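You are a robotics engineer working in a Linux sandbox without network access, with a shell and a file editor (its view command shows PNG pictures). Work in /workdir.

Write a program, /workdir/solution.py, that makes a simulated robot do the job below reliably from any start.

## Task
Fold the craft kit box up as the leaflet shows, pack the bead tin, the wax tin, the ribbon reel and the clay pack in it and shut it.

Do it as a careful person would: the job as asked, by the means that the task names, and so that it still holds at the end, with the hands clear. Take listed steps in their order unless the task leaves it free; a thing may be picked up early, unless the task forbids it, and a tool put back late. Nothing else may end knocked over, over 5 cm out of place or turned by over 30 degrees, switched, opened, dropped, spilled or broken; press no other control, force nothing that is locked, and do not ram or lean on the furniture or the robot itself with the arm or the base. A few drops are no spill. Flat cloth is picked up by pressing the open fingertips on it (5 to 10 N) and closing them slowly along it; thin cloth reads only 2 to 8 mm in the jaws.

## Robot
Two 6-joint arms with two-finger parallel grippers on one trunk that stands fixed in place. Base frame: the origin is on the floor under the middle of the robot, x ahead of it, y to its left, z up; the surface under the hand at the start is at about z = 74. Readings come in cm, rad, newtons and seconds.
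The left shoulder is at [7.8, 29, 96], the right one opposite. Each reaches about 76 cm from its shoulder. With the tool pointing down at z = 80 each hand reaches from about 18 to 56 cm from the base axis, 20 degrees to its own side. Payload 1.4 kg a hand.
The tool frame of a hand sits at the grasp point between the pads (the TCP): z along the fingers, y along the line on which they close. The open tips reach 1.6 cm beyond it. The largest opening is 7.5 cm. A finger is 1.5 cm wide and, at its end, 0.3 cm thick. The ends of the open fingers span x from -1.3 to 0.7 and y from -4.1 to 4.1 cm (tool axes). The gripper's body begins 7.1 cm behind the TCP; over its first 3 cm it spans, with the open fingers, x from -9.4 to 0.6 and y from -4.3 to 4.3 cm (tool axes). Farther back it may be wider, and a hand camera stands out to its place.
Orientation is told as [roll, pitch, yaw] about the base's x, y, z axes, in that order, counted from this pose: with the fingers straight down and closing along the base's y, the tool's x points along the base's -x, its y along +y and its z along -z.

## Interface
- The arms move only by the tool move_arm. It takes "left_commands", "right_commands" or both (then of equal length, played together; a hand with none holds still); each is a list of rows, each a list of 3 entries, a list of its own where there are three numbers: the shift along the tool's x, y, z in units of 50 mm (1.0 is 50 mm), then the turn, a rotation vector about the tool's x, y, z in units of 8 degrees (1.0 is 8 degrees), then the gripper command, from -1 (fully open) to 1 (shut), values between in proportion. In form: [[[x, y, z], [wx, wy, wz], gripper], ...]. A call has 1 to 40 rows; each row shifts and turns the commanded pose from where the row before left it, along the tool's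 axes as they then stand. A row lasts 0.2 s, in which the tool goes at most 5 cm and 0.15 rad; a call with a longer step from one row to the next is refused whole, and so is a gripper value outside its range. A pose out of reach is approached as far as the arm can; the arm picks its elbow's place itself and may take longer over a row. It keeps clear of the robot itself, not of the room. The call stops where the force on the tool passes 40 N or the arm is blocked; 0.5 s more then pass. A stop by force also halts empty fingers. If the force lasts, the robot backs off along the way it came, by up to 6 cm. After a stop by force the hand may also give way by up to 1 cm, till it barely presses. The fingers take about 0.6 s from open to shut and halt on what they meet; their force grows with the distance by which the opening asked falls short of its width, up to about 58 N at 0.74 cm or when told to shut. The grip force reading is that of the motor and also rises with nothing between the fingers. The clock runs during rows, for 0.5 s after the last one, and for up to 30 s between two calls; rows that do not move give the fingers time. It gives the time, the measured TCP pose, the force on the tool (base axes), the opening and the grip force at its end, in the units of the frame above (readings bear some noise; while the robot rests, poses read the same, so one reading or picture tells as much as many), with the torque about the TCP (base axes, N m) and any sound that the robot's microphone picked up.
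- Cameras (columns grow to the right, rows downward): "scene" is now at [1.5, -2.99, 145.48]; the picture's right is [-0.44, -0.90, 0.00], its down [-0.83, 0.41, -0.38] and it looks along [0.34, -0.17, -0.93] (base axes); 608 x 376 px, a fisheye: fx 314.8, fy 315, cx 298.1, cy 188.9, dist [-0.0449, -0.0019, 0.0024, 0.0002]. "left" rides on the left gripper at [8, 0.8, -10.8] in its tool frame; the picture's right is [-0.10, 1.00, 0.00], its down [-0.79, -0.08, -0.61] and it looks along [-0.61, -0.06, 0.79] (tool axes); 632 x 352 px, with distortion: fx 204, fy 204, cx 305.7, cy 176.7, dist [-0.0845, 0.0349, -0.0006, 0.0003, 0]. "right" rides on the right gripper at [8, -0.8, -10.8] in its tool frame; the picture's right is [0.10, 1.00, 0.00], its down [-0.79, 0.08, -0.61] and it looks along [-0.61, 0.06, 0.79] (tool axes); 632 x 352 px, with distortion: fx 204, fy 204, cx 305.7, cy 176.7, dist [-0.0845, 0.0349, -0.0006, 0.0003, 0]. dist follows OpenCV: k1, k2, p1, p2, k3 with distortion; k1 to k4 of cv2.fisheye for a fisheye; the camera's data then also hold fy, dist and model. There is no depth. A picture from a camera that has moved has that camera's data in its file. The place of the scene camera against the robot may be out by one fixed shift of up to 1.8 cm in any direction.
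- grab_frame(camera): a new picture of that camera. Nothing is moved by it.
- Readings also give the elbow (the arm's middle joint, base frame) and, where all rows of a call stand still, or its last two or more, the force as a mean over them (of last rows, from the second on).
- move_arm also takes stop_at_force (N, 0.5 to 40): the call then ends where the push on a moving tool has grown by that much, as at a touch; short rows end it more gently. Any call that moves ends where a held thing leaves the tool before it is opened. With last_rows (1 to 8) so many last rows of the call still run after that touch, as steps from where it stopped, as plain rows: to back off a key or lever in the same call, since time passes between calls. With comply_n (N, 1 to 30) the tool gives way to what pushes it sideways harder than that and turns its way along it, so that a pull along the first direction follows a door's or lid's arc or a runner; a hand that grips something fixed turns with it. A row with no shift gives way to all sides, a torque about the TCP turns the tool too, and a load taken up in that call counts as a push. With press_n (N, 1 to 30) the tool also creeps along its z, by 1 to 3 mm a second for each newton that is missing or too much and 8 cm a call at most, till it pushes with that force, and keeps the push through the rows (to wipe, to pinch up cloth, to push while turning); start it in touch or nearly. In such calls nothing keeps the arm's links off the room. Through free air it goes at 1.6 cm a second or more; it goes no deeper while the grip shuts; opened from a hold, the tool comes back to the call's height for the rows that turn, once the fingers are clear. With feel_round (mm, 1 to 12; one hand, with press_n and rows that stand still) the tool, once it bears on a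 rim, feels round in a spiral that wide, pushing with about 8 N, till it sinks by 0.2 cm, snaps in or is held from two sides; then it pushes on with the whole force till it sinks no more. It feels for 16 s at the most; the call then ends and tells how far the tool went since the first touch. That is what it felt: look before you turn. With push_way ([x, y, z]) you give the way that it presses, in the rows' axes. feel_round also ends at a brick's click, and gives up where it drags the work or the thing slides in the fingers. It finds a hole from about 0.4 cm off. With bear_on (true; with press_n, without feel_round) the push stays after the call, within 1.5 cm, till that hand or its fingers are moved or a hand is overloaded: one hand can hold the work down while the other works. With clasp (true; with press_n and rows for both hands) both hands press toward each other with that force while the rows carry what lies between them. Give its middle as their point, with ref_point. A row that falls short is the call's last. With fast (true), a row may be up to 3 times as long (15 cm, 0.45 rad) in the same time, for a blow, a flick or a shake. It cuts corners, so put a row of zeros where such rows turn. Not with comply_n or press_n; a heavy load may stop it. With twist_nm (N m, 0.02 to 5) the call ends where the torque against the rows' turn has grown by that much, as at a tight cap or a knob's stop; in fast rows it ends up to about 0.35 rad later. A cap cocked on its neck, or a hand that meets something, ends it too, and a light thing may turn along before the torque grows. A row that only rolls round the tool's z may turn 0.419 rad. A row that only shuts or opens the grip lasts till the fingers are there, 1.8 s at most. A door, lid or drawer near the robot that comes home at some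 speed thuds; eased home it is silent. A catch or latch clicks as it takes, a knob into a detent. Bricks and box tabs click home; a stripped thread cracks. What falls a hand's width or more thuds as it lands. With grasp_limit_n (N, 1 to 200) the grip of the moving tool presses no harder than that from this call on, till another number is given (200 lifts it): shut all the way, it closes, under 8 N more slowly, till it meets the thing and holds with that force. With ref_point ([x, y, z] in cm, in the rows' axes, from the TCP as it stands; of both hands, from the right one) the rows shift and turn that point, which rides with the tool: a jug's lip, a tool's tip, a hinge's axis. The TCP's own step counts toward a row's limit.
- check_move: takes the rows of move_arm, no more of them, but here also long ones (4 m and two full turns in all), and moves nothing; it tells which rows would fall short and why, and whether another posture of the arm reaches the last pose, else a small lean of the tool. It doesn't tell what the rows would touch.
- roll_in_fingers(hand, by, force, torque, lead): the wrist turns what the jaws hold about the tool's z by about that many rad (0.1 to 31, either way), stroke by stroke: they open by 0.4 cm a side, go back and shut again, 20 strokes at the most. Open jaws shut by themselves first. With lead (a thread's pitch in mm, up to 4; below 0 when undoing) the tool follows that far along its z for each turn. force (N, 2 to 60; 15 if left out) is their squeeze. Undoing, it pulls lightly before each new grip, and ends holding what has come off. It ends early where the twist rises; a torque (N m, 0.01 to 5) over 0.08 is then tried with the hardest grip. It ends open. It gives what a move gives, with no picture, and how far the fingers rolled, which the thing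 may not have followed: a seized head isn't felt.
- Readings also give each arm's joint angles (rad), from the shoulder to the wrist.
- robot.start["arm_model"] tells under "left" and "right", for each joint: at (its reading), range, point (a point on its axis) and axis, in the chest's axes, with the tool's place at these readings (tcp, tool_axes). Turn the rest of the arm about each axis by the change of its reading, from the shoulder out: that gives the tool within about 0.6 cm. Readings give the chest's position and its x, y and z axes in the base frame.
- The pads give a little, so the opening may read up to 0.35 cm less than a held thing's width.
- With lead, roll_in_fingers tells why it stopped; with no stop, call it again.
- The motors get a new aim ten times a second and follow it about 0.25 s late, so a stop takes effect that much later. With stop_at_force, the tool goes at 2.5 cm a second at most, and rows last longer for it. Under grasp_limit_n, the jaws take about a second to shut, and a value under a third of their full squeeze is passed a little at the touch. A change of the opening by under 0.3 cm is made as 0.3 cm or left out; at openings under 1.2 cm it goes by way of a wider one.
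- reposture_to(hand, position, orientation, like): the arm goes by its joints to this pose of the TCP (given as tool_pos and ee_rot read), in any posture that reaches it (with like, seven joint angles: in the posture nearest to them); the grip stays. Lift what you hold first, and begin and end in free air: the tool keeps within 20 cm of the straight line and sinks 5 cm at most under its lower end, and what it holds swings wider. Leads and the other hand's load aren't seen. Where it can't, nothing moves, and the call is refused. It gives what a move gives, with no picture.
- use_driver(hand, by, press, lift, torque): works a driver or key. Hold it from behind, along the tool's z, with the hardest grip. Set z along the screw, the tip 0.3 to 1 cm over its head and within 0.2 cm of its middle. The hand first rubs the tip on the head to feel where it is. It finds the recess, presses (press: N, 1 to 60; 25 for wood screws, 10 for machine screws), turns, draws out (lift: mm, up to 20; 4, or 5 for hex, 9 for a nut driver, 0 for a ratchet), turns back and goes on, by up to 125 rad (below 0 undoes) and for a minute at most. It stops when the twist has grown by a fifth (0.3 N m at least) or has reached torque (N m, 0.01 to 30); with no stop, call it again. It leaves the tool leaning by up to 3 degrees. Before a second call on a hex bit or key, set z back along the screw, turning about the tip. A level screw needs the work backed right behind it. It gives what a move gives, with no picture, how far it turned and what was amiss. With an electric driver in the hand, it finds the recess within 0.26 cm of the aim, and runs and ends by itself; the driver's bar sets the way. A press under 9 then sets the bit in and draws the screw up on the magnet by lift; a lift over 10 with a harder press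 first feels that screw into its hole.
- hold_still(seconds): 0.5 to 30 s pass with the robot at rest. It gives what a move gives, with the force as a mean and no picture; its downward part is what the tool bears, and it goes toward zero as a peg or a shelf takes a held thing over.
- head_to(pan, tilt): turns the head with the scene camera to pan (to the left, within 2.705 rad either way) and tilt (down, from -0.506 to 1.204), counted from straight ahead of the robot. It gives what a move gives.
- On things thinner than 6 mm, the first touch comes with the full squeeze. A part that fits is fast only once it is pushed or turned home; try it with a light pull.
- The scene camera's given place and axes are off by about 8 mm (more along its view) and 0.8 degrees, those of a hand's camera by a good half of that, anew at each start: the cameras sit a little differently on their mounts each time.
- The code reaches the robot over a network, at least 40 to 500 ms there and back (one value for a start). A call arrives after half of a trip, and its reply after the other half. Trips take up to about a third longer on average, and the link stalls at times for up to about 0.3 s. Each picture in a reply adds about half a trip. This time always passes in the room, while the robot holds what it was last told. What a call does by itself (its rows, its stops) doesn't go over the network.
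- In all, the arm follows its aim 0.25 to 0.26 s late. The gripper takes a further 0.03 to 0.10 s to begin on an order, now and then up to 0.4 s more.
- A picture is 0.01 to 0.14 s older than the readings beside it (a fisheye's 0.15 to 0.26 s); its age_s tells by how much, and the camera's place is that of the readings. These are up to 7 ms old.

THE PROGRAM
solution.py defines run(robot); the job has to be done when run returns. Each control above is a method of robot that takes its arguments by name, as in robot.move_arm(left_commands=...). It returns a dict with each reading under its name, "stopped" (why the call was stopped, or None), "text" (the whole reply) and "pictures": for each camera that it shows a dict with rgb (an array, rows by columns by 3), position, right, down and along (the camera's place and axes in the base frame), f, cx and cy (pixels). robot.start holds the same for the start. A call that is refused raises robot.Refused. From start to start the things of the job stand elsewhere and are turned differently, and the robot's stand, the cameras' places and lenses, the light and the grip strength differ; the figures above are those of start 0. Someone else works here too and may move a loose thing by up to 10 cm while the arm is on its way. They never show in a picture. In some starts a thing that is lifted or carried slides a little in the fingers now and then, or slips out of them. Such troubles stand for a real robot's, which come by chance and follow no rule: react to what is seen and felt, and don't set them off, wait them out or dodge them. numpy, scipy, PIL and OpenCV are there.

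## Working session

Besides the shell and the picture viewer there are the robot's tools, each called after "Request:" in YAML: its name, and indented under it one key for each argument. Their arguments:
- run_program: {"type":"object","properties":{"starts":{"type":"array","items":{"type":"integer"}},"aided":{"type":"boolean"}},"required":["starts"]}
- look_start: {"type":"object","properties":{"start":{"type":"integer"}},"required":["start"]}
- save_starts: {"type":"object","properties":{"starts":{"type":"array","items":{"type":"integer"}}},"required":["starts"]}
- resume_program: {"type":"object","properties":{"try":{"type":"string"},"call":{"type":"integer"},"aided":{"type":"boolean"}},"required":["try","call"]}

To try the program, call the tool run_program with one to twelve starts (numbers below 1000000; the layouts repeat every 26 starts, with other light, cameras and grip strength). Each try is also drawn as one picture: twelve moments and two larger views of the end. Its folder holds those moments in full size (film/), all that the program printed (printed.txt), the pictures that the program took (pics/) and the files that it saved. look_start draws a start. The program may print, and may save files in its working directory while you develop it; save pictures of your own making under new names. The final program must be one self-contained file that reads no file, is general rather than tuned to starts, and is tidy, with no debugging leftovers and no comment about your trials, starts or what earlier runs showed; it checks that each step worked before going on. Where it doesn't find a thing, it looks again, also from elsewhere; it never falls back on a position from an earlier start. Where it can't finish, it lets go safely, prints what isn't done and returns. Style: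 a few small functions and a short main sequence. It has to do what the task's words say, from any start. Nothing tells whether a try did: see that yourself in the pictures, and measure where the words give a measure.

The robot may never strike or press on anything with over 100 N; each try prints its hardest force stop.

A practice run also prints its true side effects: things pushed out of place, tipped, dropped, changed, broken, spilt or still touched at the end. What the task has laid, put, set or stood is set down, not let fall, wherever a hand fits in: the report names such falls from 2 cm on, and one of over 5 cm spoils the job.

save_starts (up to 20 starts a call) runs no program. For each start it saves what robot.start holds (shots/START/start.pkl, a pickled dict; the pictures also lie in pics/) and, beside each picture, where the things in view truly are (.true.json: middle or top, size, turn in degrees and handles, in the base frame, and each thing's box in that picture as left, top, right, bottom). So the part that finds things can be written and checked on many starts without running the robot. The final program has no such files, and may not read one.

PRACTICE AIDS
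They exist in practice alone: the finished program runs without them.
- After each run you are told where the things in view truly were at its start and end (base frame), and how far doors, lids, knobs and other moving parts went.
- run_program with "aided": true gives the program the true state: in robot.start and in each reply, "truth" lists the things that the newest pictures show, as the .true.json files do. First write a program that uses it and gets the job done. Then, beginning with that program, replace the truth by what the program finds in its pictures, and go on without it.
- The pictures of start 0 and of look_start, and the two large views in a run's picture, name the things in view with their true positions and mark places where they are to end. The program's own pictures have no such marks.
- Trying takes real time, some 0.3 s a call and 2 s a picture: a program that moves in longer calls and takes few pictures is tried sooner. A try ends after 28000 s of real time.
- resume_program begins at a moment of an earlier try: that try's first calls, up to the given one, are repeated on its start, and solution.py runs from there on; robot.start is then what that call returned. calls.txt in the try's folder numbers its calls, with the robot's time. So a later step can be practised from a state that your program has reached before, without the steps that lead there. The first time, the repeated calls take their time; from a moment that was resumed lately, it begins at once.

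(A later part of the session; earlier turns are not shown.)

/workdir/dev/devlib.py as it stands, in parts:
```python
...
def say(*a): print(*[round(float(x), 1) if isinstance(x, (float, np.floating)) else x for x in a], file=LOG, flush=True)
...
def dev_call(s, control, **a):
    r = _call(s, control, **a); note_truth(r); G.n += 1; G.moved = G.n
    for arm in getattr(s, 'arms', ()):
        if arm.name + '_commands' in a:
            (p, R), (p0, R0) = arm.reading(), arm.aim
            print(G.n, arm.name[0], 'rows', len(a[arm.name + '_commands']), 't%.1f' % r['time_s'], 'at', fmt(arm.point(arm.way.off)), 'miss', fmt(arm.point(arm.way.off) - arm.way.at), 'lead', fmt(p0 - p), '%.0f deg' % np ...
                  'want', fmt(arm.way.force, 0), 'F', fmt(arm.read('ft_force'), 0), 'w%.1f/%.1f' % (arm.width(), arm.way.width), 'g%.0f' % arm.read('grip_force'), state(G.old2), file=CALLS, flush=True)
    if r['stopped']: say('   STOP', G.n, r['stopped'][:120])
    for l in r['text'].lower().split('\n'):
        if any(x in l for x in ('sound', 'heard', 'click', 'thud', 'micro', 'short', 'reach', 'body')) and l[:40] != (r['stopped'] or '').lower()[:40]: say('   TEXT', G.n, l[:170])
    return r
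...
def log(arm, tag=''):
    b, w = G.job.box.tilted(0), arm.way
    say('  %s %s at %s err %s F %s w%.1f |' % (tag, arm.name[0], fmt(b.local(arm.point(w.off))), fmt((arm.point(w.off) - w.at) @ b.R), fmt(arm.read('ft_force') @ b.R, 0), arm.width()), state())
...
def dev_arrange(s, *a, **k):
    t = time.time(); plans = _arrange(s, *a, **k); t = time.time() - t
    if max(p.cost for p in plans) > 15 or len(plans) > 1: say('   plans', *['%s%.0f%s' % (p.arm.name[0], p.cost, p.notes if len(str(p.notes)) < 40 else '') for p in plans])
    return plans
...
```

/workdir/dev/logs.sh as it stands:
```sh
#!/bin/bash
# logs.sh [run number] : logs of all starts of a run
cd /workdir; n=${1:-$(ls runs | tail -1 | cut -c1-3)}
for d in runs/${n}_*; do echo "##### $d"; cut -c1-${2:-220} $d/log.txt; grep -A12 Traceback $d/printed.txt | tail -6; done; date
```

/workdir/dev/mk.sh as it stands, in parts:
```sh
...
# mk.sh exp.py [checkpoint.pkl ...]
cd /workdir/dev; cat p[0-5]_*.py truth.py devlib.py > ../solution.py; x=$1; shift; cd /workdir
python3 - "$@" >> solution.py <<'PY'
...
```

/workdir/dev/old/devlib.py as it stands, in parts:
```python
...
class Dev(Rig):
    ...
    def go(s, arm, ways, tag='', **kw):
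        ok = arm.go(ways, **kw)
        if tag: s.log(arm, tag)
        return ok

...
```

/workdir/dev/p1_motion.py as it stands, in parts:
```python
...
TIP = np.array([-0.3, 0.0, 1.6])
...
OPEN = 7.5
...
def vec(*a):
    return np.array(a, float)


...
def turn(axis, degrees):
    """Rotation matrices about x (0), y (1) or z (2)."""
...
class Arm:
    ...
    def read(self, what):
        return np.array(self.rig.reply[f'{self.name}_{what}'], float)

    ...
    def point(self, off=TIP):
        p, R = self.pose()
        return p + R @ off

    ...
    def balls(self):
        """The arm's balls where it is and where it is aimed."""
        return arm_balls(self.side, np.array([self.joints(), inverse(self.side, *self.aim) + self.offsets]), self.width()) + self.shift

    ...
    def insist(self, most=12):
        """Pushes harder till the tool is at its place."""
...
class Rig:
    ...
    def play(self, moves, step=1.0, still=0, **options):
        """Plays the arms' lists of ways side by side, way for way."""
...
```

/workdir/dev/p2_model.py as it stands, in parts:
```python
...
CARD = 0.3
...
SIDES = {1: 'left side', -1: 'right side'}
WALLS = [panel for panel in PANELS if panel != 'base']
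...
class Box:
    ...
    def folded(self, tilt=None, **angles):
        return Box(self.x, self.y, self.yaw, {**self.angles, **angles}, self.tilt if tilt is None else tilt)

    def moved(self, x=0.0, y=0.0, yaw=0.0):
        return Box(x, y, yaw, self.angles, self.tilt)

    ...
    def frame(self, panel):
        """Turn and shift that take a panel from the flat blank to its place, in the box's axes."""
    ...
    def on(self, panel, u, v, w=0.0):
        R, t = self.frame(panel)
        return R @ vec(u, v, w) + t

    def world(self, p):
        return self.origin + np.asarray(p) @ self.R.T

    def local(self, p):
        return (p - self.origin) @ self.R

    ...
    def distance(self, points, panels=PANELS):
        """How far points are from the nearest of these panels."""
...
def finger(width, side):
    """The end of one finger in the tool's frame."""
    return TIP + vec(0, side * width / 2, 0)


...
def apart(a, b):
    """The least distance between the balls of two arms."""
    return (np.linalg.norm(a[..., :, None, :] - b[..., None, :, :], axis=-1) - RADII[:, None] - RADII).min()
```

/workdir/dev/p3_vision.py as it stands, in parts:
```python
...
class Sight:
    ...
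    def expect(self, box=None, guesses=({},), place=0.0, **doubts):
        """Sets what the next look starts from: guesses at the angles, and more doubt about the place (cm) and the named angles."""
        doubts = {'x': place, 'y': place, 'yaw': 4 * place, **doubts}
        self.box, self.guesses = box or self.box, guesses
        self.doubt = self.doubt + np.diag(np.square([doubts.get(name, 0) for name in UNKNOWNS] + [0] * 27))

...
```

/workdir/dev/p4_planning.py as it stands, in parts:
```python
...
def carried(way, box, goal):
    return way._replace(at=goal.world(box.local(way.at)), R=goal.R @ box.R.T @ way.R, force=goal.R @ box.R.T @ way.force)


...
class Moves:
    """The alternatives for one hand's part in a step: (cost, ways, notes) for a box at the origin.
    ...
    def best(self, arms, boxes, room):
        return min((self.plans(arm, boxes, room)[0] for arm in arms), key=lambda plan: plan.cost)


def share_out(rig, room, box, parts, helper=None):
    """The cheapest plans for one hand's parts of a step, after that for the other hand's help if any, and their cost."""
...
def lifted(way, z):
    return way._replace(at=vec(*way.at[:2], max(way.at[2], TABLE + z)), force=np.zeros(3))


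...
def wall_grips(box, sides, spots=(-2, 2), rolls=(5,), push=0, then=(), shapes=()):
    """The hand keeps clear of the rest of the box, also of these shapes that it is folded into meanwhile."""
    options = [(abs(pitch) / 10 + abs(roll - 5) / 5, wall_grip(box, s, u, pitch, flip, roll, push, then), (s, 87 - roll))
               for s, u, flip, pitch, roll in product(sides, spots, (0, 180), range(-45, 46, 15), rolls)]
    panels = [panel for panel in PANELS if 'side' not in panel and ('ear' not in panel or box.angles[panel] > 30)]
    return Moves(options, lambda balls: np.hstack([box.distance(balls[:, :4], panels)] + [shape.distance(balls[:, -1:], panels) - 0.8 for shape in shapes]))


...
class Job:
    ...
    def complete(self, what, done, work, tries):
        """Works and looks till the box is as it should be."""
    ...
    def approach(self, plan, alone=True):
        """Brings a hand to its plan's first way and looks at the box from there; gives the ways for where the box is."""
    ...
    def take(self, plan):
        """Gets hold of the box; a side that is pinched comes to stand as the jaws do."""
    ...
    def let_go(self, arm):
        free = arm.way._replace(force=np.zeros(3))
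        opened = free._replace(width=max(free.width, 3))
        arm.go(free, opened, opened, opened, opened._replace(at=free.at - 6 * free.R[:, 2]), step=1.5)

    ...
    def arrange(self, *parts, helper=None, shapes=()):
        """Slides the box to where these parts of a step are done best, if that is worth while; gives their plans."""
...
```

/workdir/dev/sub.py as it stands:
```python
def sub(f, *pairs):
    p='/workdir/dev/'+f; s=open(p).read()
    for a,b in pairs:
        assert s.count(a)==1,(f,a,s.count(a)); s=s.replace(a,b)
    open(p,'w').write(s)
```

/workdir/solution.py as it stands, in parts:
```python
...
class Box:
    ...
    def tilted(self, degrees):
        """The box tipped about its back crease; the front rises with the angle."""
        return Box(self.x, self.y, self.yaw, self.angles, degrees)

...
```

```bash
cd /workdir; cat dev/vt.py; ls runs | tail -30; cat dev/x5.py; dev/logs.sh 056 200
```

```text
import glob,pickle,sys,time,json
for f in sorted(glob.glob('/workdir/dev/p[0-5]_*.py')): exec(compile(open(f).read(),f,'exec'))
exec(open('/workdir/dev/truth.py').read())
class Replay(Rig):
    def __init__(s, r): s.reply = r; s.arms = s.left, s.right = Arm(s, 'left'), Arm(s, 'right')
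    def picture(s, camera): return s.P if hasattr(s, 'P') else s.reply['pictures'][camera]
    def at(s, shot): s.reply, s.P = shot['r'], shot['P']; return shot['camera']
def start(st): return pickle.load(open(f'/workdir/shots/{st}/start.pkl','rb'))
LAY=pickle.load(open('/workdir/tmp/lay.pkl','rb'))
def sheet(ims, cols, f='tmp/a.png'):
    h, w = ims[0].shape[:2]; ims = [cv2.resize(i, (w, h)) for i in ims]; ims += [ims[0] * 0] * (-len(ims) % cols)
    cv2.imwrite(f, np.vstack([np.hstack(ims[i:i + cols]) for i in range(0, len(ims), cols)]))
def shots(r): return pickle.load(open(f'/workdir/runs/{r}/shots.pkl', 'rb'))
def views_of(s): return [View(*v[:4], np.vstack([np.pad(h, ((0, len(RADII) - len(h)), (0, 0)), constant_values=999) for h in np.split(v[4], 2)])) for v in s['views']]
def sight_of(s):
    g = Sight(type('R', (), dict(arms=()))); g.box, g.errors, g.doubt = Box(*s['pre'][0]), *s['pre'][1:]; g.guesses = s['guesses']; return g
047_start5
047_start7
047_start8
048_start0
048_start1
048_start16
048_start4
049_start0
049_start1
049_start16
049_start4
050_start1
051_start10
051_start12
051_start14
051_start20
051_start4
052_start0
052_start10
052_start13
052_start20
053_start0
054_start13
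055_start0
056_start0
056_start1
056_start12
056_start19
056_start23
057_start0
def run(robot):
    rig = Rig(robot)
    for c in ('scene', 'left', 'right'): rig.picture(c)
    B = [a.balls()[0] for a in rig.arms]; d = np.linalg.norm(B[0][:, None] - B[1], axis=-1) - RADII[:, None] - RADII
    say('apart', d.min(), np.unravel_index(d.argmin(), d.shape), [a.joints() for a in rig.arms])
    pickle.dump([a.joints() for a in rig.arms], open('q.pkl', 'wb'))
##### runs/056_start0
room [ 52.3 -17.   79.9] [50.8 58.9 -2.5] [37.7 16.8 y-8] 
 catch c21 t39 #2 [37.7 17.1 y-8] 
 catch c32 t68 #4 [37.8 17.5 y-9] LS15
 catch c43 t96 #6 [37.7 17.1 y-9] LS30
 catch c54 t124 #8 [37.7 17.5 y-9] LS68
 overfold c63 t143 #10 [37.7 17.2 y-9] LS75
 overfold c72 t163 #12 [37.6 16.9 y-9] LS78
 catch c83 t192 #14 [37.7 17.0 y-9] RS14
 catch c94 t220 #16 [38.1 18.2 y-9] RS29
 catch c105 t249 #18 [38.2 18.2 y-9] RS70
 overfold c114 t268 #20 [38.3 18.5 y-10] RS79 rfe-7 rbe-7
 overfold c123 t288 #22 [38.4 18.7 y-10] RS83 rfe-9 rbe-9
== sides c123 t288 real 405
   slide l0 37,18,-10 31,12,-10 31,12,-10
   plans l01 r9(330, 15, 120, (15, 15)) r4(0, 0)
 rbe sweep c140 t326 #27 [32.4 13.0 y-9] LS85 RS76 rbe64
 rbe press c146 t341 #29 [32.4 13.0 y-9] RS79 rbe88
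   slide r0 32,13,-9 31,3,21 31,4,21
   plans r0-1 l7(330, 15, 240, (30, 15)) l4(0, -20)
 lbe sweep c168 t385 #35 [31.4 4.7 y20] LS75 lbe62 RS84
 lbe press c174 t400 #37 [31.4 4.7 y20] LS77 lbe89
   slide l2 30,4,20 52,18,0 52,18,-1
   plans l01 r7(150, 15, 60, (30, 15)) r4(0, 40)
 rfe sweep c196 t454 #43 [53.0 18.5 y0] LS84 RS77 rfe55
 rfe press c202 t473 #45 [53.0 18.5 y0] RS82 rfe88
   plans r4-1 l18(90, 30, 0, (15, 15)) l4(0, 40)
   look 48 l True -1.1,-0.1,0.7,0.1 {'RS': '81/70'}
   look 49 ls True -0.9,-0.2,0.7,0.1 {'RS': '77/70'}
 lfe sweep c217 t505 #49 [53.0 18.2 y0] LS72 lfe54 RS70
 lfe press c223 t522 #51 [53.3 18.1 y-1] LS78 lfe82
== ears c227 t527 real 890
   plans l41 r5(1, 0, 40, 30)
   HALTED c254 a hand has strayed
FAILED the front wall is not locked
last [62.0 22.7 y12] F52 T13 I2 RS83
end real 1003
##### runs/056_start1
room [58.8  0.  34.9] [19.1 59.  45.9] [33.3 11.1 y43] 
   slide l0 33,11,43 34,21,43 34,18,39
   STOP 24 stopped in row 2 (left hand): the held thing left the tool; the commanded pose is now the measured one
   HALTED c24 stopped in row 2 (le
 catch c41 t84 #6 [34.1 18.3 y40] RS34
 catch c52 t110 #8 [34.2 18.3 y40] RS73
 overfold c61 t128 #10 [34.1 18.5 y39] RS78 rfe-4 rbe-4
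 overfold c70 t147 #12 [34.1 18.6 y39] RS82 rfe-9 rbe-9
   slide l2 34,19,39 46,21,19 46,21,20
   STOP 82 stopped in row 22 (left hand): the held thing left the tool; the commanded pose is now the measured one
   HALTED c82 stopped in row 22 (l
   STOP 83 stopped (left hand): the held thing left the tool; the commanded pose is now the measured one
 catch c99 t214 #18 [46.4 20.3 y19] LS34
 catch c110 t240 #20 [46.2 20.6 y19] LS69
 overfold c119 t258 #22 [46.2 20.5 y19] LS76 lfe-4 lbe-4
 overfold c128 t276 #24 [46.2 20.4 y19] LS79
== sides c128 t276 real 396
   plans l01 r11(330, 15, 0, (30, 30)) r9(0, 20)
   HALTED c135 a hand has strayed
 rfe sweep c144 t311 #27 [47.1 23.6 y16] rfe2
   slide l0 47,24,15 46,24,35 46,24,34
   plans l01 r11(330, 15, 0, (30, 30)) r4(0, 40)
 rfe sweep c161 t346 #32 [46.2 25.1 y37] LS86 RS79 rfe56
 rfe press c167 t360 #34 [46.1 25.0 y37] rfe86
   slide l2 46,25,36 31,6,46 31,7,46
   plans r0-1 l15(30, 15, 180, (15, 15)) l3(0, -40)
 lbe sweep c190 t412 #40 [31.6 6.5 y47] LS76 lbe59 RS85
 lbe press c196 t426 #42 [31.6 6.5 y47] lbe89
   slide l15 31,6,46 37,-3,116 36,-3,115
   plans l3-1 r16(180, 15, 0, (15, 15)) r3(180, 40)
 lfe sweep c218 t477 #48 [36.4 -2.8 y115] lfe58
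 lfe press c224 t490 #50 [36.4 -2.8 y115] lfe91
   plans r21 l8(300, 15, 180, (30, 30)) l4(180, -40)
   look 54 ls True -0.2,0.2,0.4,-0.0 {'rbe': '-8/23'}
 rbe sweep c239 t524 #54 [36.9 -2.9 y113] LS85 RS70 rbe23
   look 55 lrs True -0.2,0.1,-0.9,-0.0 {'rbe': '-5/23'}
   plans r21 l8(300, 15, 180, (30, 30)) l4(180, -40)
   look 56 r True -0.2,0.2,-1.0,-0.0 {'rbe': '-4/23'}
   look 57 l True -0.2,0.1,0.2,-0.0 {'rbe': '-2/23'}
 rbe sweep c254 t555 #58 [37.0 -3.1 y112] RS66 rbe27
   plans r21 l8(270, 15, 240, (30, 30)) l6(180, -30)
 rbe sweep c269 t585 #62 [36.8 -3.3 y112] rbe51
 rbe press c275 t602 #64 [37.8 -4.4 y108] RS79
   plans r01 l16(180, 0)
 rbe press c290 t631 #68 [37.8 -4.3 y109] RS81 rbe81
== ears c294 t636 real 1047
   plans l16-1 r3(-1, 0, -30, 30)
   look 73 lrs True -0.3,-0.0,-0.6,0.0 {'LS': '82/88'}
 lock c326 t704 #73 [37.3 -4.1 y108] F90 T76 I102 B2 LS89 RS89 rfe90
== front c326 t704 real 1126
last [37.3 -4.1 y108] 
end real 1128
##### runs/056_start12
room [ 35.  -20.7  52.3] [ 53.5  48.4 -16.2] [42.0 11.6 y9] 
   plans l23(-4, 1, 0)
 catch c21 t36 #2 [42.1 11.4 y9] RS13
   plans l22(-2, 1, 0)
 catch c32 t62 #4 [42.3 11.9 y8] RS27
   plans l20(-4, 1, 0)
 catch c43 t89 #6 [42.5 11.7 y8] RS67
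   slide r0 41,11,7 46,9,-33 46,10,-32
 overfold c61 t130 #10 [47.5 10.8 y-32] RS76
 overfold c70 t149 #12 [47.6 11.0 y-33] RS81 rfe-5 rbe-5
   look 14 ls True -1.3,-0.3,0.8,-0.0 {'RS': '87/80'}
   slide l0 47,11,-33 40,9,-43 40,9,-42
 catch c88 t187 #16 [41.3 9.0 y-43] LS16
   STOP 93 stopped in row 22 (left hand): the held thing left the tool; the commanded pose is now the measured one
   HALTED c93 stopped in row 22 (l
   look 18 s True -1.2,-0.2,0.8,0.0 {'LS': '21/30'}
 catch c110 t238 #20 [40.9 8.4 y-42] LS70
 overfold c119 t256 #22 [40.5 7.9 y-41] LS79 lfe-4 lbe-4
 overfold c128 t275 #24 [40.3 7.8 y-41] LS84 lfe-11 lbe-11
== sides c128 t275 real 404
   slide l0 39,8,-41 34,15,-41 34,14,-40
   plans l01 r8(0, 0, 0, (30, 15)) r3(0, -30)
 rbe sweep c145 t312 #29 [35.1 14.4 y-40] RS78 rbe61
 rbe press c151 t325 #31 [35.0 14.4 y-40] RS76 rbe87
   slide l0 34,14,-40 46,6,-10 46,6,-10
   plans r0-1 l17(90, 30, 0, (15, 15)) l16(0, 0)
 lfe sweep c174 t374 #37 [47.3 6.6 y-11] LS78 lfe56 RS84
 lfe press c180 t389 #39 [47.3 6.7 y-11] LS81 lfe77
   slide l0 46,7,-10 46,9,-20 46,9,-20
   plans l01 r14(150, 15, 120, (30, 15)) r16(180, 20)
 rfe sweep c202 t439 #45 [47.1 8.9 y-20] LS85 RS78 rfe56
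 rfe press c208 t453 #47 [47.2 9.0 y-20] RS80 rfe83
   slide r0 46,9,-20 31,3,30 31,4,29
   plans r3-1 l20(30, 15, 0, (30, 30)) l4(0, -10)
   look 52 l True -1.2,-0.4,1.3,0.1 {'RS': '81/69'}
   look 53 ls True -1.0,-0.4,0.7,0.1 {'RS': '75/69'}
 lbe sweep c230 t503 #53 [31.7 4.6 y27] LS79 lbe59 RS69
 lbe press c236 t517 #55 [31.7 4.6 y27] LS80 lbe87
== ears c240 t521 real 884
   slide r0 31,4,28 46,3,-12 46,3,-12
   plans r2-1 l15(1, 3, -20, 20)
   look 62 lrs True -0.9,-0.1,0.8,0.1 {'lfe': '78/89'}
 lock c293 t614 #62 [47.7 4.0 y-13] F90 T76 I103 LS89 lfe90 RS89 rfe90
== front c293 t614 real 1044
last [47.7 4.0 y-13] 
end real 1046
##### runs/056_start19
room [56.9 -9.4 59.1] [65.1 59.1 -9.7] [48.0 21.5 y-2] 
 catch c21 t34 #2 [48.1 21.8 y-3] RS20
 catch c32 t59 #4 [48.1 22.5 y-2] RS34
   look 5 l False 1.0,0.4,-0.4,-0.0 {}
 catch c44 t84 #7 [48.1 22.2 y-2] RS69
 overfold c53 t101 #9 [48.2 22.4 y-3] RS75
 overfold c62 t119 #11 [48.2 22.5 y-3] RS80 rfe-7 rbe-8
 catch c73 t145 #13 [48.2 22.7 y-3] LS19
 catch c84 t170 #15 [48.2 22.2 y-3] LS30
 catch c95 t196 #17 [48.2 22.6 y-3] LS67
 overfold c104 t213 #19 [48.1 22.3 y-2] LS74
 overfold c113 t230 #21 [48.1 22.2 y-2] LS79 lfe-4 lbe-4
== sides c113 t230 real 356
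   slide l0 49,23,-2 52,21,-22 52,21,-22
   plans r4-1 l6(120, 15, 0, (30, 15)) l4(0, 40)
   look 25 l True 0.2,0.5,0.0,-0.0 {'RS': '81/70'}
   look 26 ls True 0.4,0.6,0.3,-0.0 {'RS': '81/70'}
 lfe sweep c131 t273 #26 [51.6 20.3 y-22] LS69 lfe53 RS70
   look 27 l True 0.4,0.6,0.1,-0.0 {'RS': '79/70'}
   look 28 ls True 0.1,0.5,0.0,-0.0 {'lfe': '78/71', 'RS': '76/70'}
 lfe press c137 t289 #28 [52.1 20.3 y-23] LS75 lfe72
   look 29 lrs True 0.3,0.7,0.4,-0.0 {'lfe': '78/71'}
   look 30 l True 0.4,0.6,0.3,-0.0 {'lfe': '78/71'}
   look 31 ls True 0.4,0.5,0.2,-0.0 {'lfe': '78/71'}
   slide l2 52,21,-23 55,15,-3 55,15,-3
   plans l01 r7(150, 15, 60, (30, 15)) r4(0, 40)
   look 32 l True 0.3,0.5,0.4,-0.0 {'lfe': '78/71'}
   look 33 r True -0.1,0.6,0.4,0.0 {'lfe': '78/71'}
   look 34 rs True -0.1,0.4,-0.9,0.0 {'lfe': '77/71'}
 rfe sweep c159 t336 #34 [54.7 14.8 y-2] LS84 RS74 rfe33
   plans l01 r7(150, 15, 60, (30, 15)) r4(0, 40)
 rfe sweep c174 t366 #38 [54.8 15.0 y-2] 
   plans l01 r7(150, 15, 60, (30, 15)) r4(0, 40)
 rfe sweep c189 t397 #42 [54.9 15.0 y-1] RS72
   plans l01 r7(150, 15, 60, (30, 15)) r4(0, 40)
 rfe sweep c204 t427 #46 [55.0 15.1 y0] 
   plans l01 r7(150, 15, 60, (30, 15)) r4(0, 40)
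 rfe sweep c219 t457 #50 [55.1 15.0 y1] 
   plans l01 r7(150, 15, 60, (30, 15)) r4(0, 40)
 rfe sweep c234 t488 #54 [55.2 15.0 y1] 
FAILED the right front ear is not folded in
last [55.2 15.0 y1] LS79
end real 857
##### runs/056_start23
room [ 39.  -16.7  15.8] [52.8 51.8 -6.9] [31.6 20.5 y-13] 
 catch c21 t39 #2 [31.5 20.0 y-13] RS15
 catch c32 t67 #4 [31.4 19.6 y-12] RS29
 catch c43 t95 #6 [31.3 19.1 y-12] RS66
 overfold c52 t115 #8 [31.5 19.5 y-12] RS77 rfe-4 rbe-4
 overfold c61 t134 #10 [31.5 19.5 y-12] RS80 rfe-7 rbe-7
 overfold c70 t155 #12 [31.7 19.7 y-12] RS84 rfe-9 rbe-9
   slide r0 31,20,-13 43,12,-33 42,12,-33
 catch c90 t214 #16 [43.6 12.4 y-32] LS14
 catch c101 t242 #18 [43.2 11.5 y-32] LS29
 catch c112 t272 #20 [43.0 11.1 y-32] LS58
 overfold c121 t291 #22 [43.1 11.2 y-32] LS45
 catch c132 t316 #24 [43.3 11.6 y-33] LS78
 overfold c141 t336 #26 [43.3 11.4 y-32] LS82 lfe-5 lbe-5
== sides c141 t336 real 483
   plans r0-1 l16(120, 30, 0, (15, 15)) l7(0, 30)
 lfe sweep c152 t366 #29 [43.3 11.0 y-34] LS80 lfe13
   plans r0-1 l25(120, 30, 0, (15, 15)) l4(0, 40)
 lfe sweep c167 t400 #33 [43.3 10.7 y-35] 
   plans r0-1 l28(120, 30, 0, (15, 15)) l4(0, 40)
 lfe sweep c182 t432 #37 [43.4 10.5 y-36] 
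   plans r0-1 l34(120, 30, 0, (15, 15)) l4(0, 40)
 lfe sweep c197 t465 #41 [43.5 10.4 y-37] LS78
   look 44 ls True 2.8,-2.0,2.1,0.0 {}
   slide l0 42,10,-37 43,9,-27 47,7,-26
   look 45 l True 2.6,-2.2,2.0,0.0 {}
   slide l0 47,7,-26 49,9,14 48,8,13
   plans r5-1 l13(240, 15, 240, (30, 30)) l22(0, -10)
   look 48 l True 0.7,-0.5,-0.4,0.1 {'RS': '82/69'}
   look 49 ls True -1.2,-0.7,-0.3,0.1 {'lfe': '65/71'}
 lfe sweep c227 t543 #49 [46.2 8.7 y12] lfe72 RS70
 lfe press c233 t561 #51 [46.2 8.6 y12] LS80 lfe79
   look 54 rs True -1.1,-0.3,-0.2,0.0 {'RS': '75/84'}
   slide r2 45,8,12 49,12,-28 49,12,-29
   plans l121 r9(180, 15, 60, (15, 15)) r4(180, 20)
   look 55 l True -1.1,-0.2,-0.2,0.1 {'RS': '75/84'}
   look 56 r True -1.7,-0.3,0.4,0.1 {'RS': '75/84'}
 rfe sweep c256 t618 #57 [50.4 12.6 y-29] LS85 RS82 rfe53
   TEXT 257 right hand out of reach, approached as far as the arm can: row 4 (row 4: the arm would meet the other arm; short by 0.8 cm and 0.052 rad)
   HALTED c257 a pose is out of rea
   TEXT 263 right hand out of reach, approached as far as the arm can: row 2 (row 2: the arm would meet the other arm; short by 0.6 cm and 0.0 rad)
   TEXT 268 right hand out of reach, approached as far as the arm can: row 1 (row 1: the arm would meet the other arm; short by 0.7 cm and 0.0 rad)
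   TEXT 273 right hand out of reach, approached as far as the arm can: row 1 (row 1: the arm would meet the other arm; short by 0.5 cm and 0.0 rad)
   TEXT 278 right hand out of reach, approached as far as the arm can: row 1 (row 1: the arm would meet the other arm; short by 0.3 cm and 0.0 rad)
   plans l71 r4(180, 20)
   TEXT 287 right hand out of reach, approached as far as the arm can: row 33 (row 33: the arm would meet the other arm; short by 1.8 cm and 0.07 rad)
   HALTED c287 a pose is out of rea
   TEXT 293 right hand out of reach, approached as far as the arm can: row 2 (row 2: the arm would meet the other arm; short by 0.9 cm and 0.0 rad)
   TEXT 299 left hand out of reach, approached as far as the arm can: row 10 (row 10: the arm would meet the other arm; short by 2.8 cm and 0.052 rad)
   TEXT 306 left hand out of reach, approached as far as the arm can: row 2 (row 2: the arm would meet the other arm; short by 3.6 cm and 0.087 rad)
   TEXT 313 left hand out of reach, approached as far as the arm can: row 2 (row 2: the arm would meet the other arm; short by 3.3 cm and 0.07 rad)
   plans l71 r4(180, 20)
   TEXT 317 left hand out of reach, approached as far as the arm can: row 10 (row 10: the arm can't take that pose from this posture; short by 1.8 cm and 0.035 rad)
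   HALTED c317 a pose is out of rea
   STOP 323 stopped in row 2 (left hand): the arm was blocked; the commanded pose is now the measured one
   STOP 327 stopped in row 3 (left hand): the force on the tool passed its limit at 55 N (the readings are from after the stop); the
   STOP 330 stopped in row 2 (left hand): the arm was blocked; the commanded pose is now the measured one
   look 61 ls True -1.3,-0.3,-0.1,0.1 {'LS': '81/74'}
   STOP 333 stopped in row 3 (left hand): the arm was blocked; the commanded pose is now the measured one
   TEXT 333 left hand out of reach, approached as far as the arm can: row 2 (row 2: joint 3, 4 at its end (1 is at the shoulder); short by 0.9 cm and 0.017 rad)
   HALTED c333 stopped in row 3 (le
   STOP 340 stopped in row 2 (left hand): the arm was blocked; the commanded pose is now the measured one
   STOP 343 stopped in row 2 (left hand): the arm was blocked; the commanded pose is now the measured one
   look 62 ls True -1.4,-0.3,-0.1,0.1 {'LS': '80/74', 'lfe': '81/61'}
   HALTED c350 a hand has strayed
   look 63 s True -1.4,-0.2,0.1,0.1 {'lfe': '81/61'}
   look 64 l True -1.4,-0.3,0.1,0.1 {'lfe': '81/61'}
   look 65 ls True -1.3,-0.4,-0.1,0.1 {'lfe': '81/61'}
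   slide l0 49,12,-29 46,12,-29 47,12,-29
   plans l21 r4(180, 10)
   look 66 l True -1.2,-0.2,-0.6,0.1 {'lfe': '81/61'}
   look 67 r True -1.4,-0.2,0.8,0.1 {'lfe': '81/61'}
   TEXT 370 right hand out of reach, approached as far as the arm can: row 1 (row 1: the arm would meet the other arm; short by 1.4 cm and 0.017 rad)
   HALTED c370 a pose is out of rea
   TEXT 377 left hand out of reach, approached as far as the arm can: row 9 (row 9: the arm would meet the other arm; short by 1.7 cm and 0.035 rad)
   TEXT 383 left hand out of reach, approached as far as the arm can: row 2 (row 2: the arm would meet the other arm; short by 2.9 cm and 0.07 rad)
   TEXT 389 left hand out of reach, approached as far as the arm can: row 2 (row 2: the arm would meet the other arm; short by 2.9 cm and 0.07 rad)
   TEXT 395 left hand out of reach, approached as far as the arm can: row 2 (row 2: the arm would meet the other arm; short by 3.0 cm and 0.07 rad)
FAILED the right front ear is not folded in
last [48.0 12.8 y-30] LS82 lfe62
end real 1142
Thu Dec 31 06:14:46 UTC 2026
```

```bash
cd /workdir; ls -t tmp | head -20; cat > tmp/e1.py <<'EOF'
exec(open('/workdir/dev/sub.py').read())
sub('devlib.py', ("b, w = G.job.box.tilted(0), arm.way", "b, w = G.job.box.folded(tilt=0), arm.way"),
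    ("'%s%.0f%s' % (p.arm.name[0], p.cost, p.notes if len(str(p.notes)) < 40 else '')", "'%s%.0f:%s' % (p.arm.name[0], p.cost, str(p.notes).replace(' ', '')[:30])"),
    ("    if r['stopped']: say(", "    if hasattr(s, 'arms') and G.job and G.job.room and control == 'move_arm':\n        d = apart(*[x.balls()[0] for x in s.arms])\n        if d < 0.5: say('   APART', G.n, d)\n    if r['stopped']: say("))
EOF
python3 tmp/e1.py
cat > dev/p5_1flaps.py <<'EOF'


# ---------------------------------------------------------------- flaps: the sides, the lid's wings and its tuck

# The middle of each flap's crease, the heading from there to its free edge, and its length.
FLAPS = {'left side': ((0, 8.65), 90, 4.8), 'right side': ((0, -8.65), -90, 4.8),
         'left wing': ((21.3, 8.2), 90, 3.9), 'right wing': ((21.3, -8.2), -90, 3.9), 'tuck': ((26.75, 0), 0, 4.05)}
PRESS = 24


class Pincer:
    """Open jaws across a crease: the inner finger pins the card, the outer one works the flap."""

    def __init__(self, box, flap, shift, flip, slant):
        (u, v), heading, self.length = FLAPS[flap]
        self.box, self.flap, self.flip, self.slant, self.axes = box.folded(tilt=0), flap, flip, slant, turn(2, heading)
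        self.crease = vec(u, v, 0) + shift * self.axes[:, 1]

    def way(self, behind, z, tilt, width, press=0.0, pull=0.0):
        """The inner finger is so far behind the crease, and the hand is tilted so that the outer finger rises."""
        R = self.axes @ turn(1, -tilt) @ turn(2, 90 * self.flip) @ turn(1, -self.slant)
        return self.box.way(self.crease + self.axes @ vec(-behind, 0, z), R, width, self.axes @ vec(-pull, 0, -press), finger(width, self.flip))

    def descent(self, behind, tilt, slope=None):
        """Ways down onto the card; a lid that stands up at this slope is taken down round its crease."""
        slope = 0 if 'side' in self.flap else self.box.angles['back'] if slope is None else slope
        ways = [(self.way(behind, z, tilt, OPEN), share * slope) for z, share in ((7 - slope / 12, 1), (1.3, 1), (1.3, 0.5), (1.3, 0))]
        return [way._replace(at=self.box.folded(tilt=-angle).world(self.box.local(way.at))) for way, angle in ways]

    def behind(self, arm):
        return (self.crease - self.box.local(arm.point(finger(arm.width(), self.flip)))) @ self.axes[:, 0]

    def narrowest(self, behind, tilt):
        """The tuck holds the lid shut by its spring, so it must not be folded much beyond a right angle."""
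        return (self.flap == 'tuck') * ((behind - 0.7) * np.cos(np.radians(tilt)) + 4 * np.sin(np.radians(tilt)))


def pincers(box, flap):
    options = []
    for notes in product((0, -2, 2, -4, 4)[:3 if 'wing' in flap else 5], (1, -1), range(-20, 41, 10)):
        pincer, near = Pincer(box, flap, *notes), 6.5 - FLAPS[flap][2]
        ways = [pincer.descent(near, -2)[0], pincer.way(near, 0.3, -2, OPEN, PRESS), pincer.way(near, 0.3, 40, 6, PRESS, 3),
                pincer.way(4.8, 0.3, 38, 2, PRESS)]
        options.append((abs(notes[0]) + abs(notes[2] - 5) * 0.3, ways, notes))
    standing = [panel for panel in WALLS if 'side' not in flap and panel not in (flap, 'lid', 'back') and box.angles[panel] > 30]
    return Moves(options, standing and (lambda balls: box.folded(back=0, tilt=max(box.tilt, box.angles['back'])).distance(balls[:, 1:], standing)))


def catch(arm, pincer, angle, squeeze=16, top=40, gap=1.0, pull=4):
    """Squeezes the edge of a low flap towards its crease and tilts the hand, so that the flap comes up with it."""
    way, length, a = pincer.way, pincer.length, np.radians(angle)
    behind = min(OPEN - gap - length * np.cos(a), length + 0.3)
    arm.go(*pincer.descent(behind, -2.3), way(behind, 0.3, -2.3, OPEN, PRESS), step=1.3, grasp_limit_n=200)
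    arm.go(arm.way._replace(width=OPEN - gap - 1.6), step=9, still=3, grasp_limit_n=squeeze)
    behind, reach, ways = pincer.behind(arm), np.clip(arm.width() - length * np.cos(a), 0.5, 5), []
    for tilt in np.linspace(0, top, 5)[1:]:
        t, least = np.radians(tilt), pincer.narrowest(behind, tilt)
        width = max(reach * np.cos(t) + np.sqrt(max(length ** 2 - (length * np.sin(a) + reach * np.sin(t)) ** 2, 0)), least)
        ways.append(way(behind, 0.3, tilt, width, PRESS, pull)._replace(width=max(width - 1.2, least)))
    arm.go(*ways, step=0.5)
    least = pincer.narrowest(behind, 35)
    arm.go(way(behind, 0.3, 35, max(least, 1.8), PRESS, pull)._replace(width=least), step=0.6, still=3)
    release(arm, pincer, behind, PRESS / 2)


def overfold(arm, pincer):
    """Folds a standing flap far over, since it springs back by two fifths; a wing is laid right down."""
    way, behind, flat = pincer.way, 4.9, 'wing' in pincer.flap
    press = 20 if flat else PRESS
    arm.go(*pincer.descent(behind, 15), way(behind, 0.3, 16, OPEN, press), step=1.3, grasp_limit_n=200 if flat else 18)
    if flat:
        level = way(behind, 0.3, 0, 2.5, press)
        arm.go(way(behind, 0.3, 28, 5.5, press), way(behind, 0.3, 28, 3.6, press), way(behind, 0.3, 20, 2.6, press),
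               level._replace(at=level.at + level.R @ (TIP - level.off), off=TIP), way(behind, 0.3, 25, 2.6, 0.7 * press), step=0.5)
    else:
        arm.go(way(behind, 0.3, 35, 5, press), way(behind, 0.3, 35, 2.5, press)._replace(width=0), step=0.6, still=3)
    release(arm, pincer, behind, 0.7 * press)


def release(arm, pincer, behind, press):
    """Lets a flap spring back slowly; let go at once, it would swing past its rest."""
    way, width = pincer.way, max(arm.width(), 2.6)
    arm.go(way(behind, 0.3, 28, width, press), step=1.5, grasp_limit_n=200)
    arm.go(*(way(behind, 0.3, tilt, max(wider, width), press) for tilt, wider in ((28, 4.6), (22, 6), (20, OPEN))), step=0.3)
    arm.go(way(behind, 1, 20, OPEN), *pincer.descent(behind, 10, 30)[2::-1], step=2)


def rests(box):
    """Once its back is creased, the box rests either on its base or on its lid."""
    slope = box.tilt + box.angles['back']
    return [{}] if slope < 15 else [dict(tilt=0, back=slope), dict(tilt=slope, back=0)]


def raise_flap(job, flap, least):
    """Folds a flap up till it stays at this angle."""
    def work():
        plan, = job.arrange(pincers(job.box.moved(), flap))
        job.approach(plan)
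        pincer, angle = Pincer(job.box, flap, *plan.notes), job.box.angles[flap]
        guesses = [{**rest, flap: a} for rest in rests(job.box) for a in range(0, 100, 15)]
        job.sight.expect(guesses=guesses, place=0.5, tilt=3 * ('side' not in flap), back=3 * ('side' not in flap), **{flap: 9})
        if angle < 50:
            catch(plan.arm, pincer, max(angle, 0))
        else:
            overfold(plan.arm, pincer)
            job.overfolds[flap] += 1

    job.complete(f'the {flap} is not up', lambda: job.box.angles[flap] >= least - 4 * job.overfolds[flap], work, 12)


def raise_flaps(job, flaps, least):
    for flap in sorted(flaps, key=lambda flap: share_out(job.rig, job.room, job.box, [pincers(job.box.moved(), flap)])[0]):
        raise_flap(job, flap, least)
EOF
cat > dev/p5_3front.py <<'EOF'


# ---------------------------------------------------------------- the front: wall, top and inner wall

TILT = 18
CHAIN = 'front', 'top', 'inner'
# The box's tilt, the three creases, where the finger bears on the inner wall, the share of the hand's lean, its opening, its push and lift.
ROLL = [(18, -3, 5, 4, 17.7, 1, 0, 1.5, 1), (18, 12, 5, 4, 17.7, 1, 0, 1.5, 1.2), (18, 28, 5, 4, 17.7, 1, 0, 1.5, 1),
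        (14, 44, 5, 4, 17.7, 1, 0, 1.5, 0.5), (9, 58, 5, 4, 17.7, 1, 0, 1.5, 0), (0, 75, 8, 5, 16.2, 1, 0, 2, 0),
        (0, 91, 10, 8, 16.4, 1, 0, 3, 0), (0, 91, 30, 8, 16.4, 1, 0, 4, 0), (0, 91, 50, 8, 16.4, 1, 3, 4, 0),
        (0, 91, 70, 8, 16.4, 1, 4.8, 4, 0), (0, 91, 88, 8, 16.4, 0.8, 4.8, 4, 0), (0, 91, 92, 28, 16.4, 0.5, 4.2, 5, 0),
        (0, 91, 92, 50, 16.3, 0.3, 3.4, 5, 0)]


class Roller:
    """Jaws across the front: one finger lifts the three panels by their edge and rolls them over the ears."""

    def __init__(self, box, flip, v, slant, lean):
        self.box, self.flip, self.v, self.slant, self.lean = box, flip, v, slant, lean
        self.now = np.array([box.angles[panel] for panel in CHAIN])

    def hand(self, lean):
        return turn(1, -lean) @ turn(0, self.slant) @ turn(2, 90 * self.flip)

    def bearing(self, tilt, front, top, inner, r, share, width, push, lift):
        angles = np.maximum((front, top, inner), self.now - 4)
        shape = self.box.folded(tilt, **dict(zip(CHAIN, angles)))
        off = vec(-0.6, -0.8 * self.flip, -0.5) if r > 17 else finger(width, -self.flip)
        return shape.way(shape.on('inner', -r, self.v, -CARD / 2), self.hand(share * self.lean + tilt), width,
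                         shape.frame('inner')[0] @ vec(lift, 0, push), off)

    def raising(self):
        """The box's tilts and the hand's ways while the front comes up."""
        front, top, _ = self.now
        if top > 35:
            shapes = [self.box.folded(front=front + (91 - front) * t) for t in (-0.3, -0.3, 0.3, 0.7, 1)]
            ways = [shape.way(shape.on('front', -11.3, self.v, -CARD / 2), self.hand(lean), OPEN, (push, 0, 0), finger(OPEN, self.flip))
                    for shape, lean, push in zip(shapes, (48, 48, 42, 36, 30), (0, 0, 2, 3, 3))]
            return [0] * 3, [lifted(ways[0], 9)] + ways[1:]
        rows = ROLL[:6] if front < 25 else [(0, a, 0, 0, *ROLL[4][4:]) for a in np.linspace(front, max(front, 62), 3)] + ROLL[5:6]
        ways = [self.bearing(*row) for row in rows]
        start = ways[0]._replace(at=ways[0].at + self.box.R @ vec(-2.8, 0, -0.3), force=np.zeros(3))
        return [row[0] for row in rows], [start._replace(at=start.at + 6 * Z), start] + ways

    def rolling(self):
        return [self.bearing(*row) for row in ROLL[10 if self.now[1] > 35 else 6:]]

    def astride(self, lean, width, z=1.8, push=0):
        return self.box.way(vec(-7.8 + width / 2, self.v, z), self.hand(lean), width, (0, 0, -push))


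def rollers(box):
    options = []
    for flip, v, slant, lean in product((1, -1), (0, -3, 3), range(-30, 41, 10), (30, 20)):
        roller = Roller(box, flip, v, slant, lean)
        ways = roller.raising()[1] + roller.rolling() + [roller.astride(-4, 1)]
        options.append((abs(v) + (30 - lean) / 2 + abs(slant - 15 * flip) / 5, ways, (flip, v, slant, lean)))
    return Moves(options)


def roll_over(rig, holder, worker, roller):
    """One hand tips the box's front up, so that the other gets under the edge, and then holds the box down."""
    grip, (tilts, ways), extra = holder.way._replace(force=np.zeros(3)), roller.raising(), np.zeros(3)
    held = [carried(grip, roller.box, roller.box.folded(tilt)) for tilt in tilts]
    holder.go(grip, held[0])
    worker.go(*ways[:2])
    rig.play({holder: held, worker: ways[2:]}, step=0.7)
    holder.go(grip._replace(force=-18 * Z))
    for way in roller.rolling():
        worker.go(way._replace(force=way.force + 0.7 * extra))
        worker.insist()
        extra = worker.way.force - way.force


def lock(arm, roller):
    """Squeezes the double wall and rocks it, till the tabs ride over the floor and click into their slots."""
    arm.go(roller.astride(6, 3.4, 1.2), roller.astride(6, 2.2, 1.2))
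    for lean in (12, 15, 18):
        arm.go(roller.astride(6, 1.8)._replace(width=0), still=2, grasp_limit_n=200)
        arm.go(roller.astride(lean, 1.5)._replace(width=0), step=0.5)
        arm.go(roller.astride(-4, 1.1, push=4)._replace(width=0), step=0.5)
        if arm.width() < 1.05:
            break


def right_side_wall(job, s, arm):
    """Pinches a side upright, where the crease's friction then keeps it, so that its ears stand level."""
    plan = wall_grips(job.box.moved(), [s], (-3, 0, 3), (-4,)).best([arm], [job.box], job.room)
    if plan.cost < 100:
        job.take(plan)
        job.let_go(arm)


def fold_front(job):
    def work():
        shape = job.box.moved()
        passed = [shape.folded(front=91, top=top, inner=8) for top in (10, 30, 50, 70)]
        hold, roll = job.arrange(rollers(shape), helper=wall_grips(shape, SIDES, (2, 3.5, 5), (0,), 18, [shape.folded(TILT)], passed))
        right_side_wall(job, -hold.notes[0], roll.arm)
        job.take(hold)
        job.approach(roll, alone=False)
        roller = Roller(job.box, *roll.notes)
        guesses = [dict(zip(CHAIN, angles)) for angles in ((0, 0, 0), (25, 5, 5), (50, 20, 5), (52, 57, 36), (90, 80, 100))]
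        job.sight.expect(guesses=guesses, place=1, front=8, top=10, inner=10)
        roll_over(job.rig, hold.arm, roll.arm, roller)
        lock(roll.arm, roller)
        job.let_go(roll.arm)
        job.let_go(hold.arm)

    job.complete('the front wall is not locked', lambda: job.box.angles['front'] > 80, work, 5)
EOF
cat > dev/p5_4back.py <<'EOF'


# ---------------------------------------------------------------- the back

def tip(job, tilts, outcomes):
    """Pinches a side and tips the box about the crease of its back wall, while the lid stays on the table."""
    shape = job.box.moved()
    plan, = job.arrange(wall_grips(shape, SIDES, (-3, 0, 3), (0,), then=[shape.folded(tilt, back=0) for tilt in tilts]))
    job.take(plan)
    box, grip = job.box, plan.arm.way
    job.sight.expect(guesses=outcomes, place=1.2, tilt=6, back=6)
    plan.arm.go(*(carried(grip, box, box.folded(tilt))._replace(force=-3 * Z) for tilt in tilts))
    job.let_go(plan.arm)


def crease_back(job):
    outcomes = [dict(tilt=0, back=0), dict(tilt=0, back=32), dict(tilt=34, back=0)]
    job.complete('the back wall is not creased', lambda: job.box.tilt + job.box.angles['back'] > 20,
                 lambda: tip(job, (10, 20, 30, 45, 60, 75, 88, 64, 40), outcomes), 4)


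def set_down(job):
    job.complete('the box is not on its base', lambda: job.box.tilt < 8, lambda: tip(job, (20, 10, 0), rests(job.box)[::-1]), 4)
    job.sight.box = job.box.folded(tilt=0)
EOF
grep -n "tilted\|raise_sides" dev/*.py | grep -v old
```

```text
e.py
t.py
a.png
m1.txt
m2.txt
tab.pkl
b.png
o2.txt
d1.py
r1.txt
probe.pkl
pr6.py
pr5.py
pr4.py
pr3.py
pr2.py
pr.py
prof
q.py
cp.pkl
dev/p5_1flaps.py:20:        """The inner finger is so far behind the crease, and the hand is tilted so that the outer finger rises."""
dev/x1.py:5:    raise_sides(job); checkpoint(job, 'sides')
```

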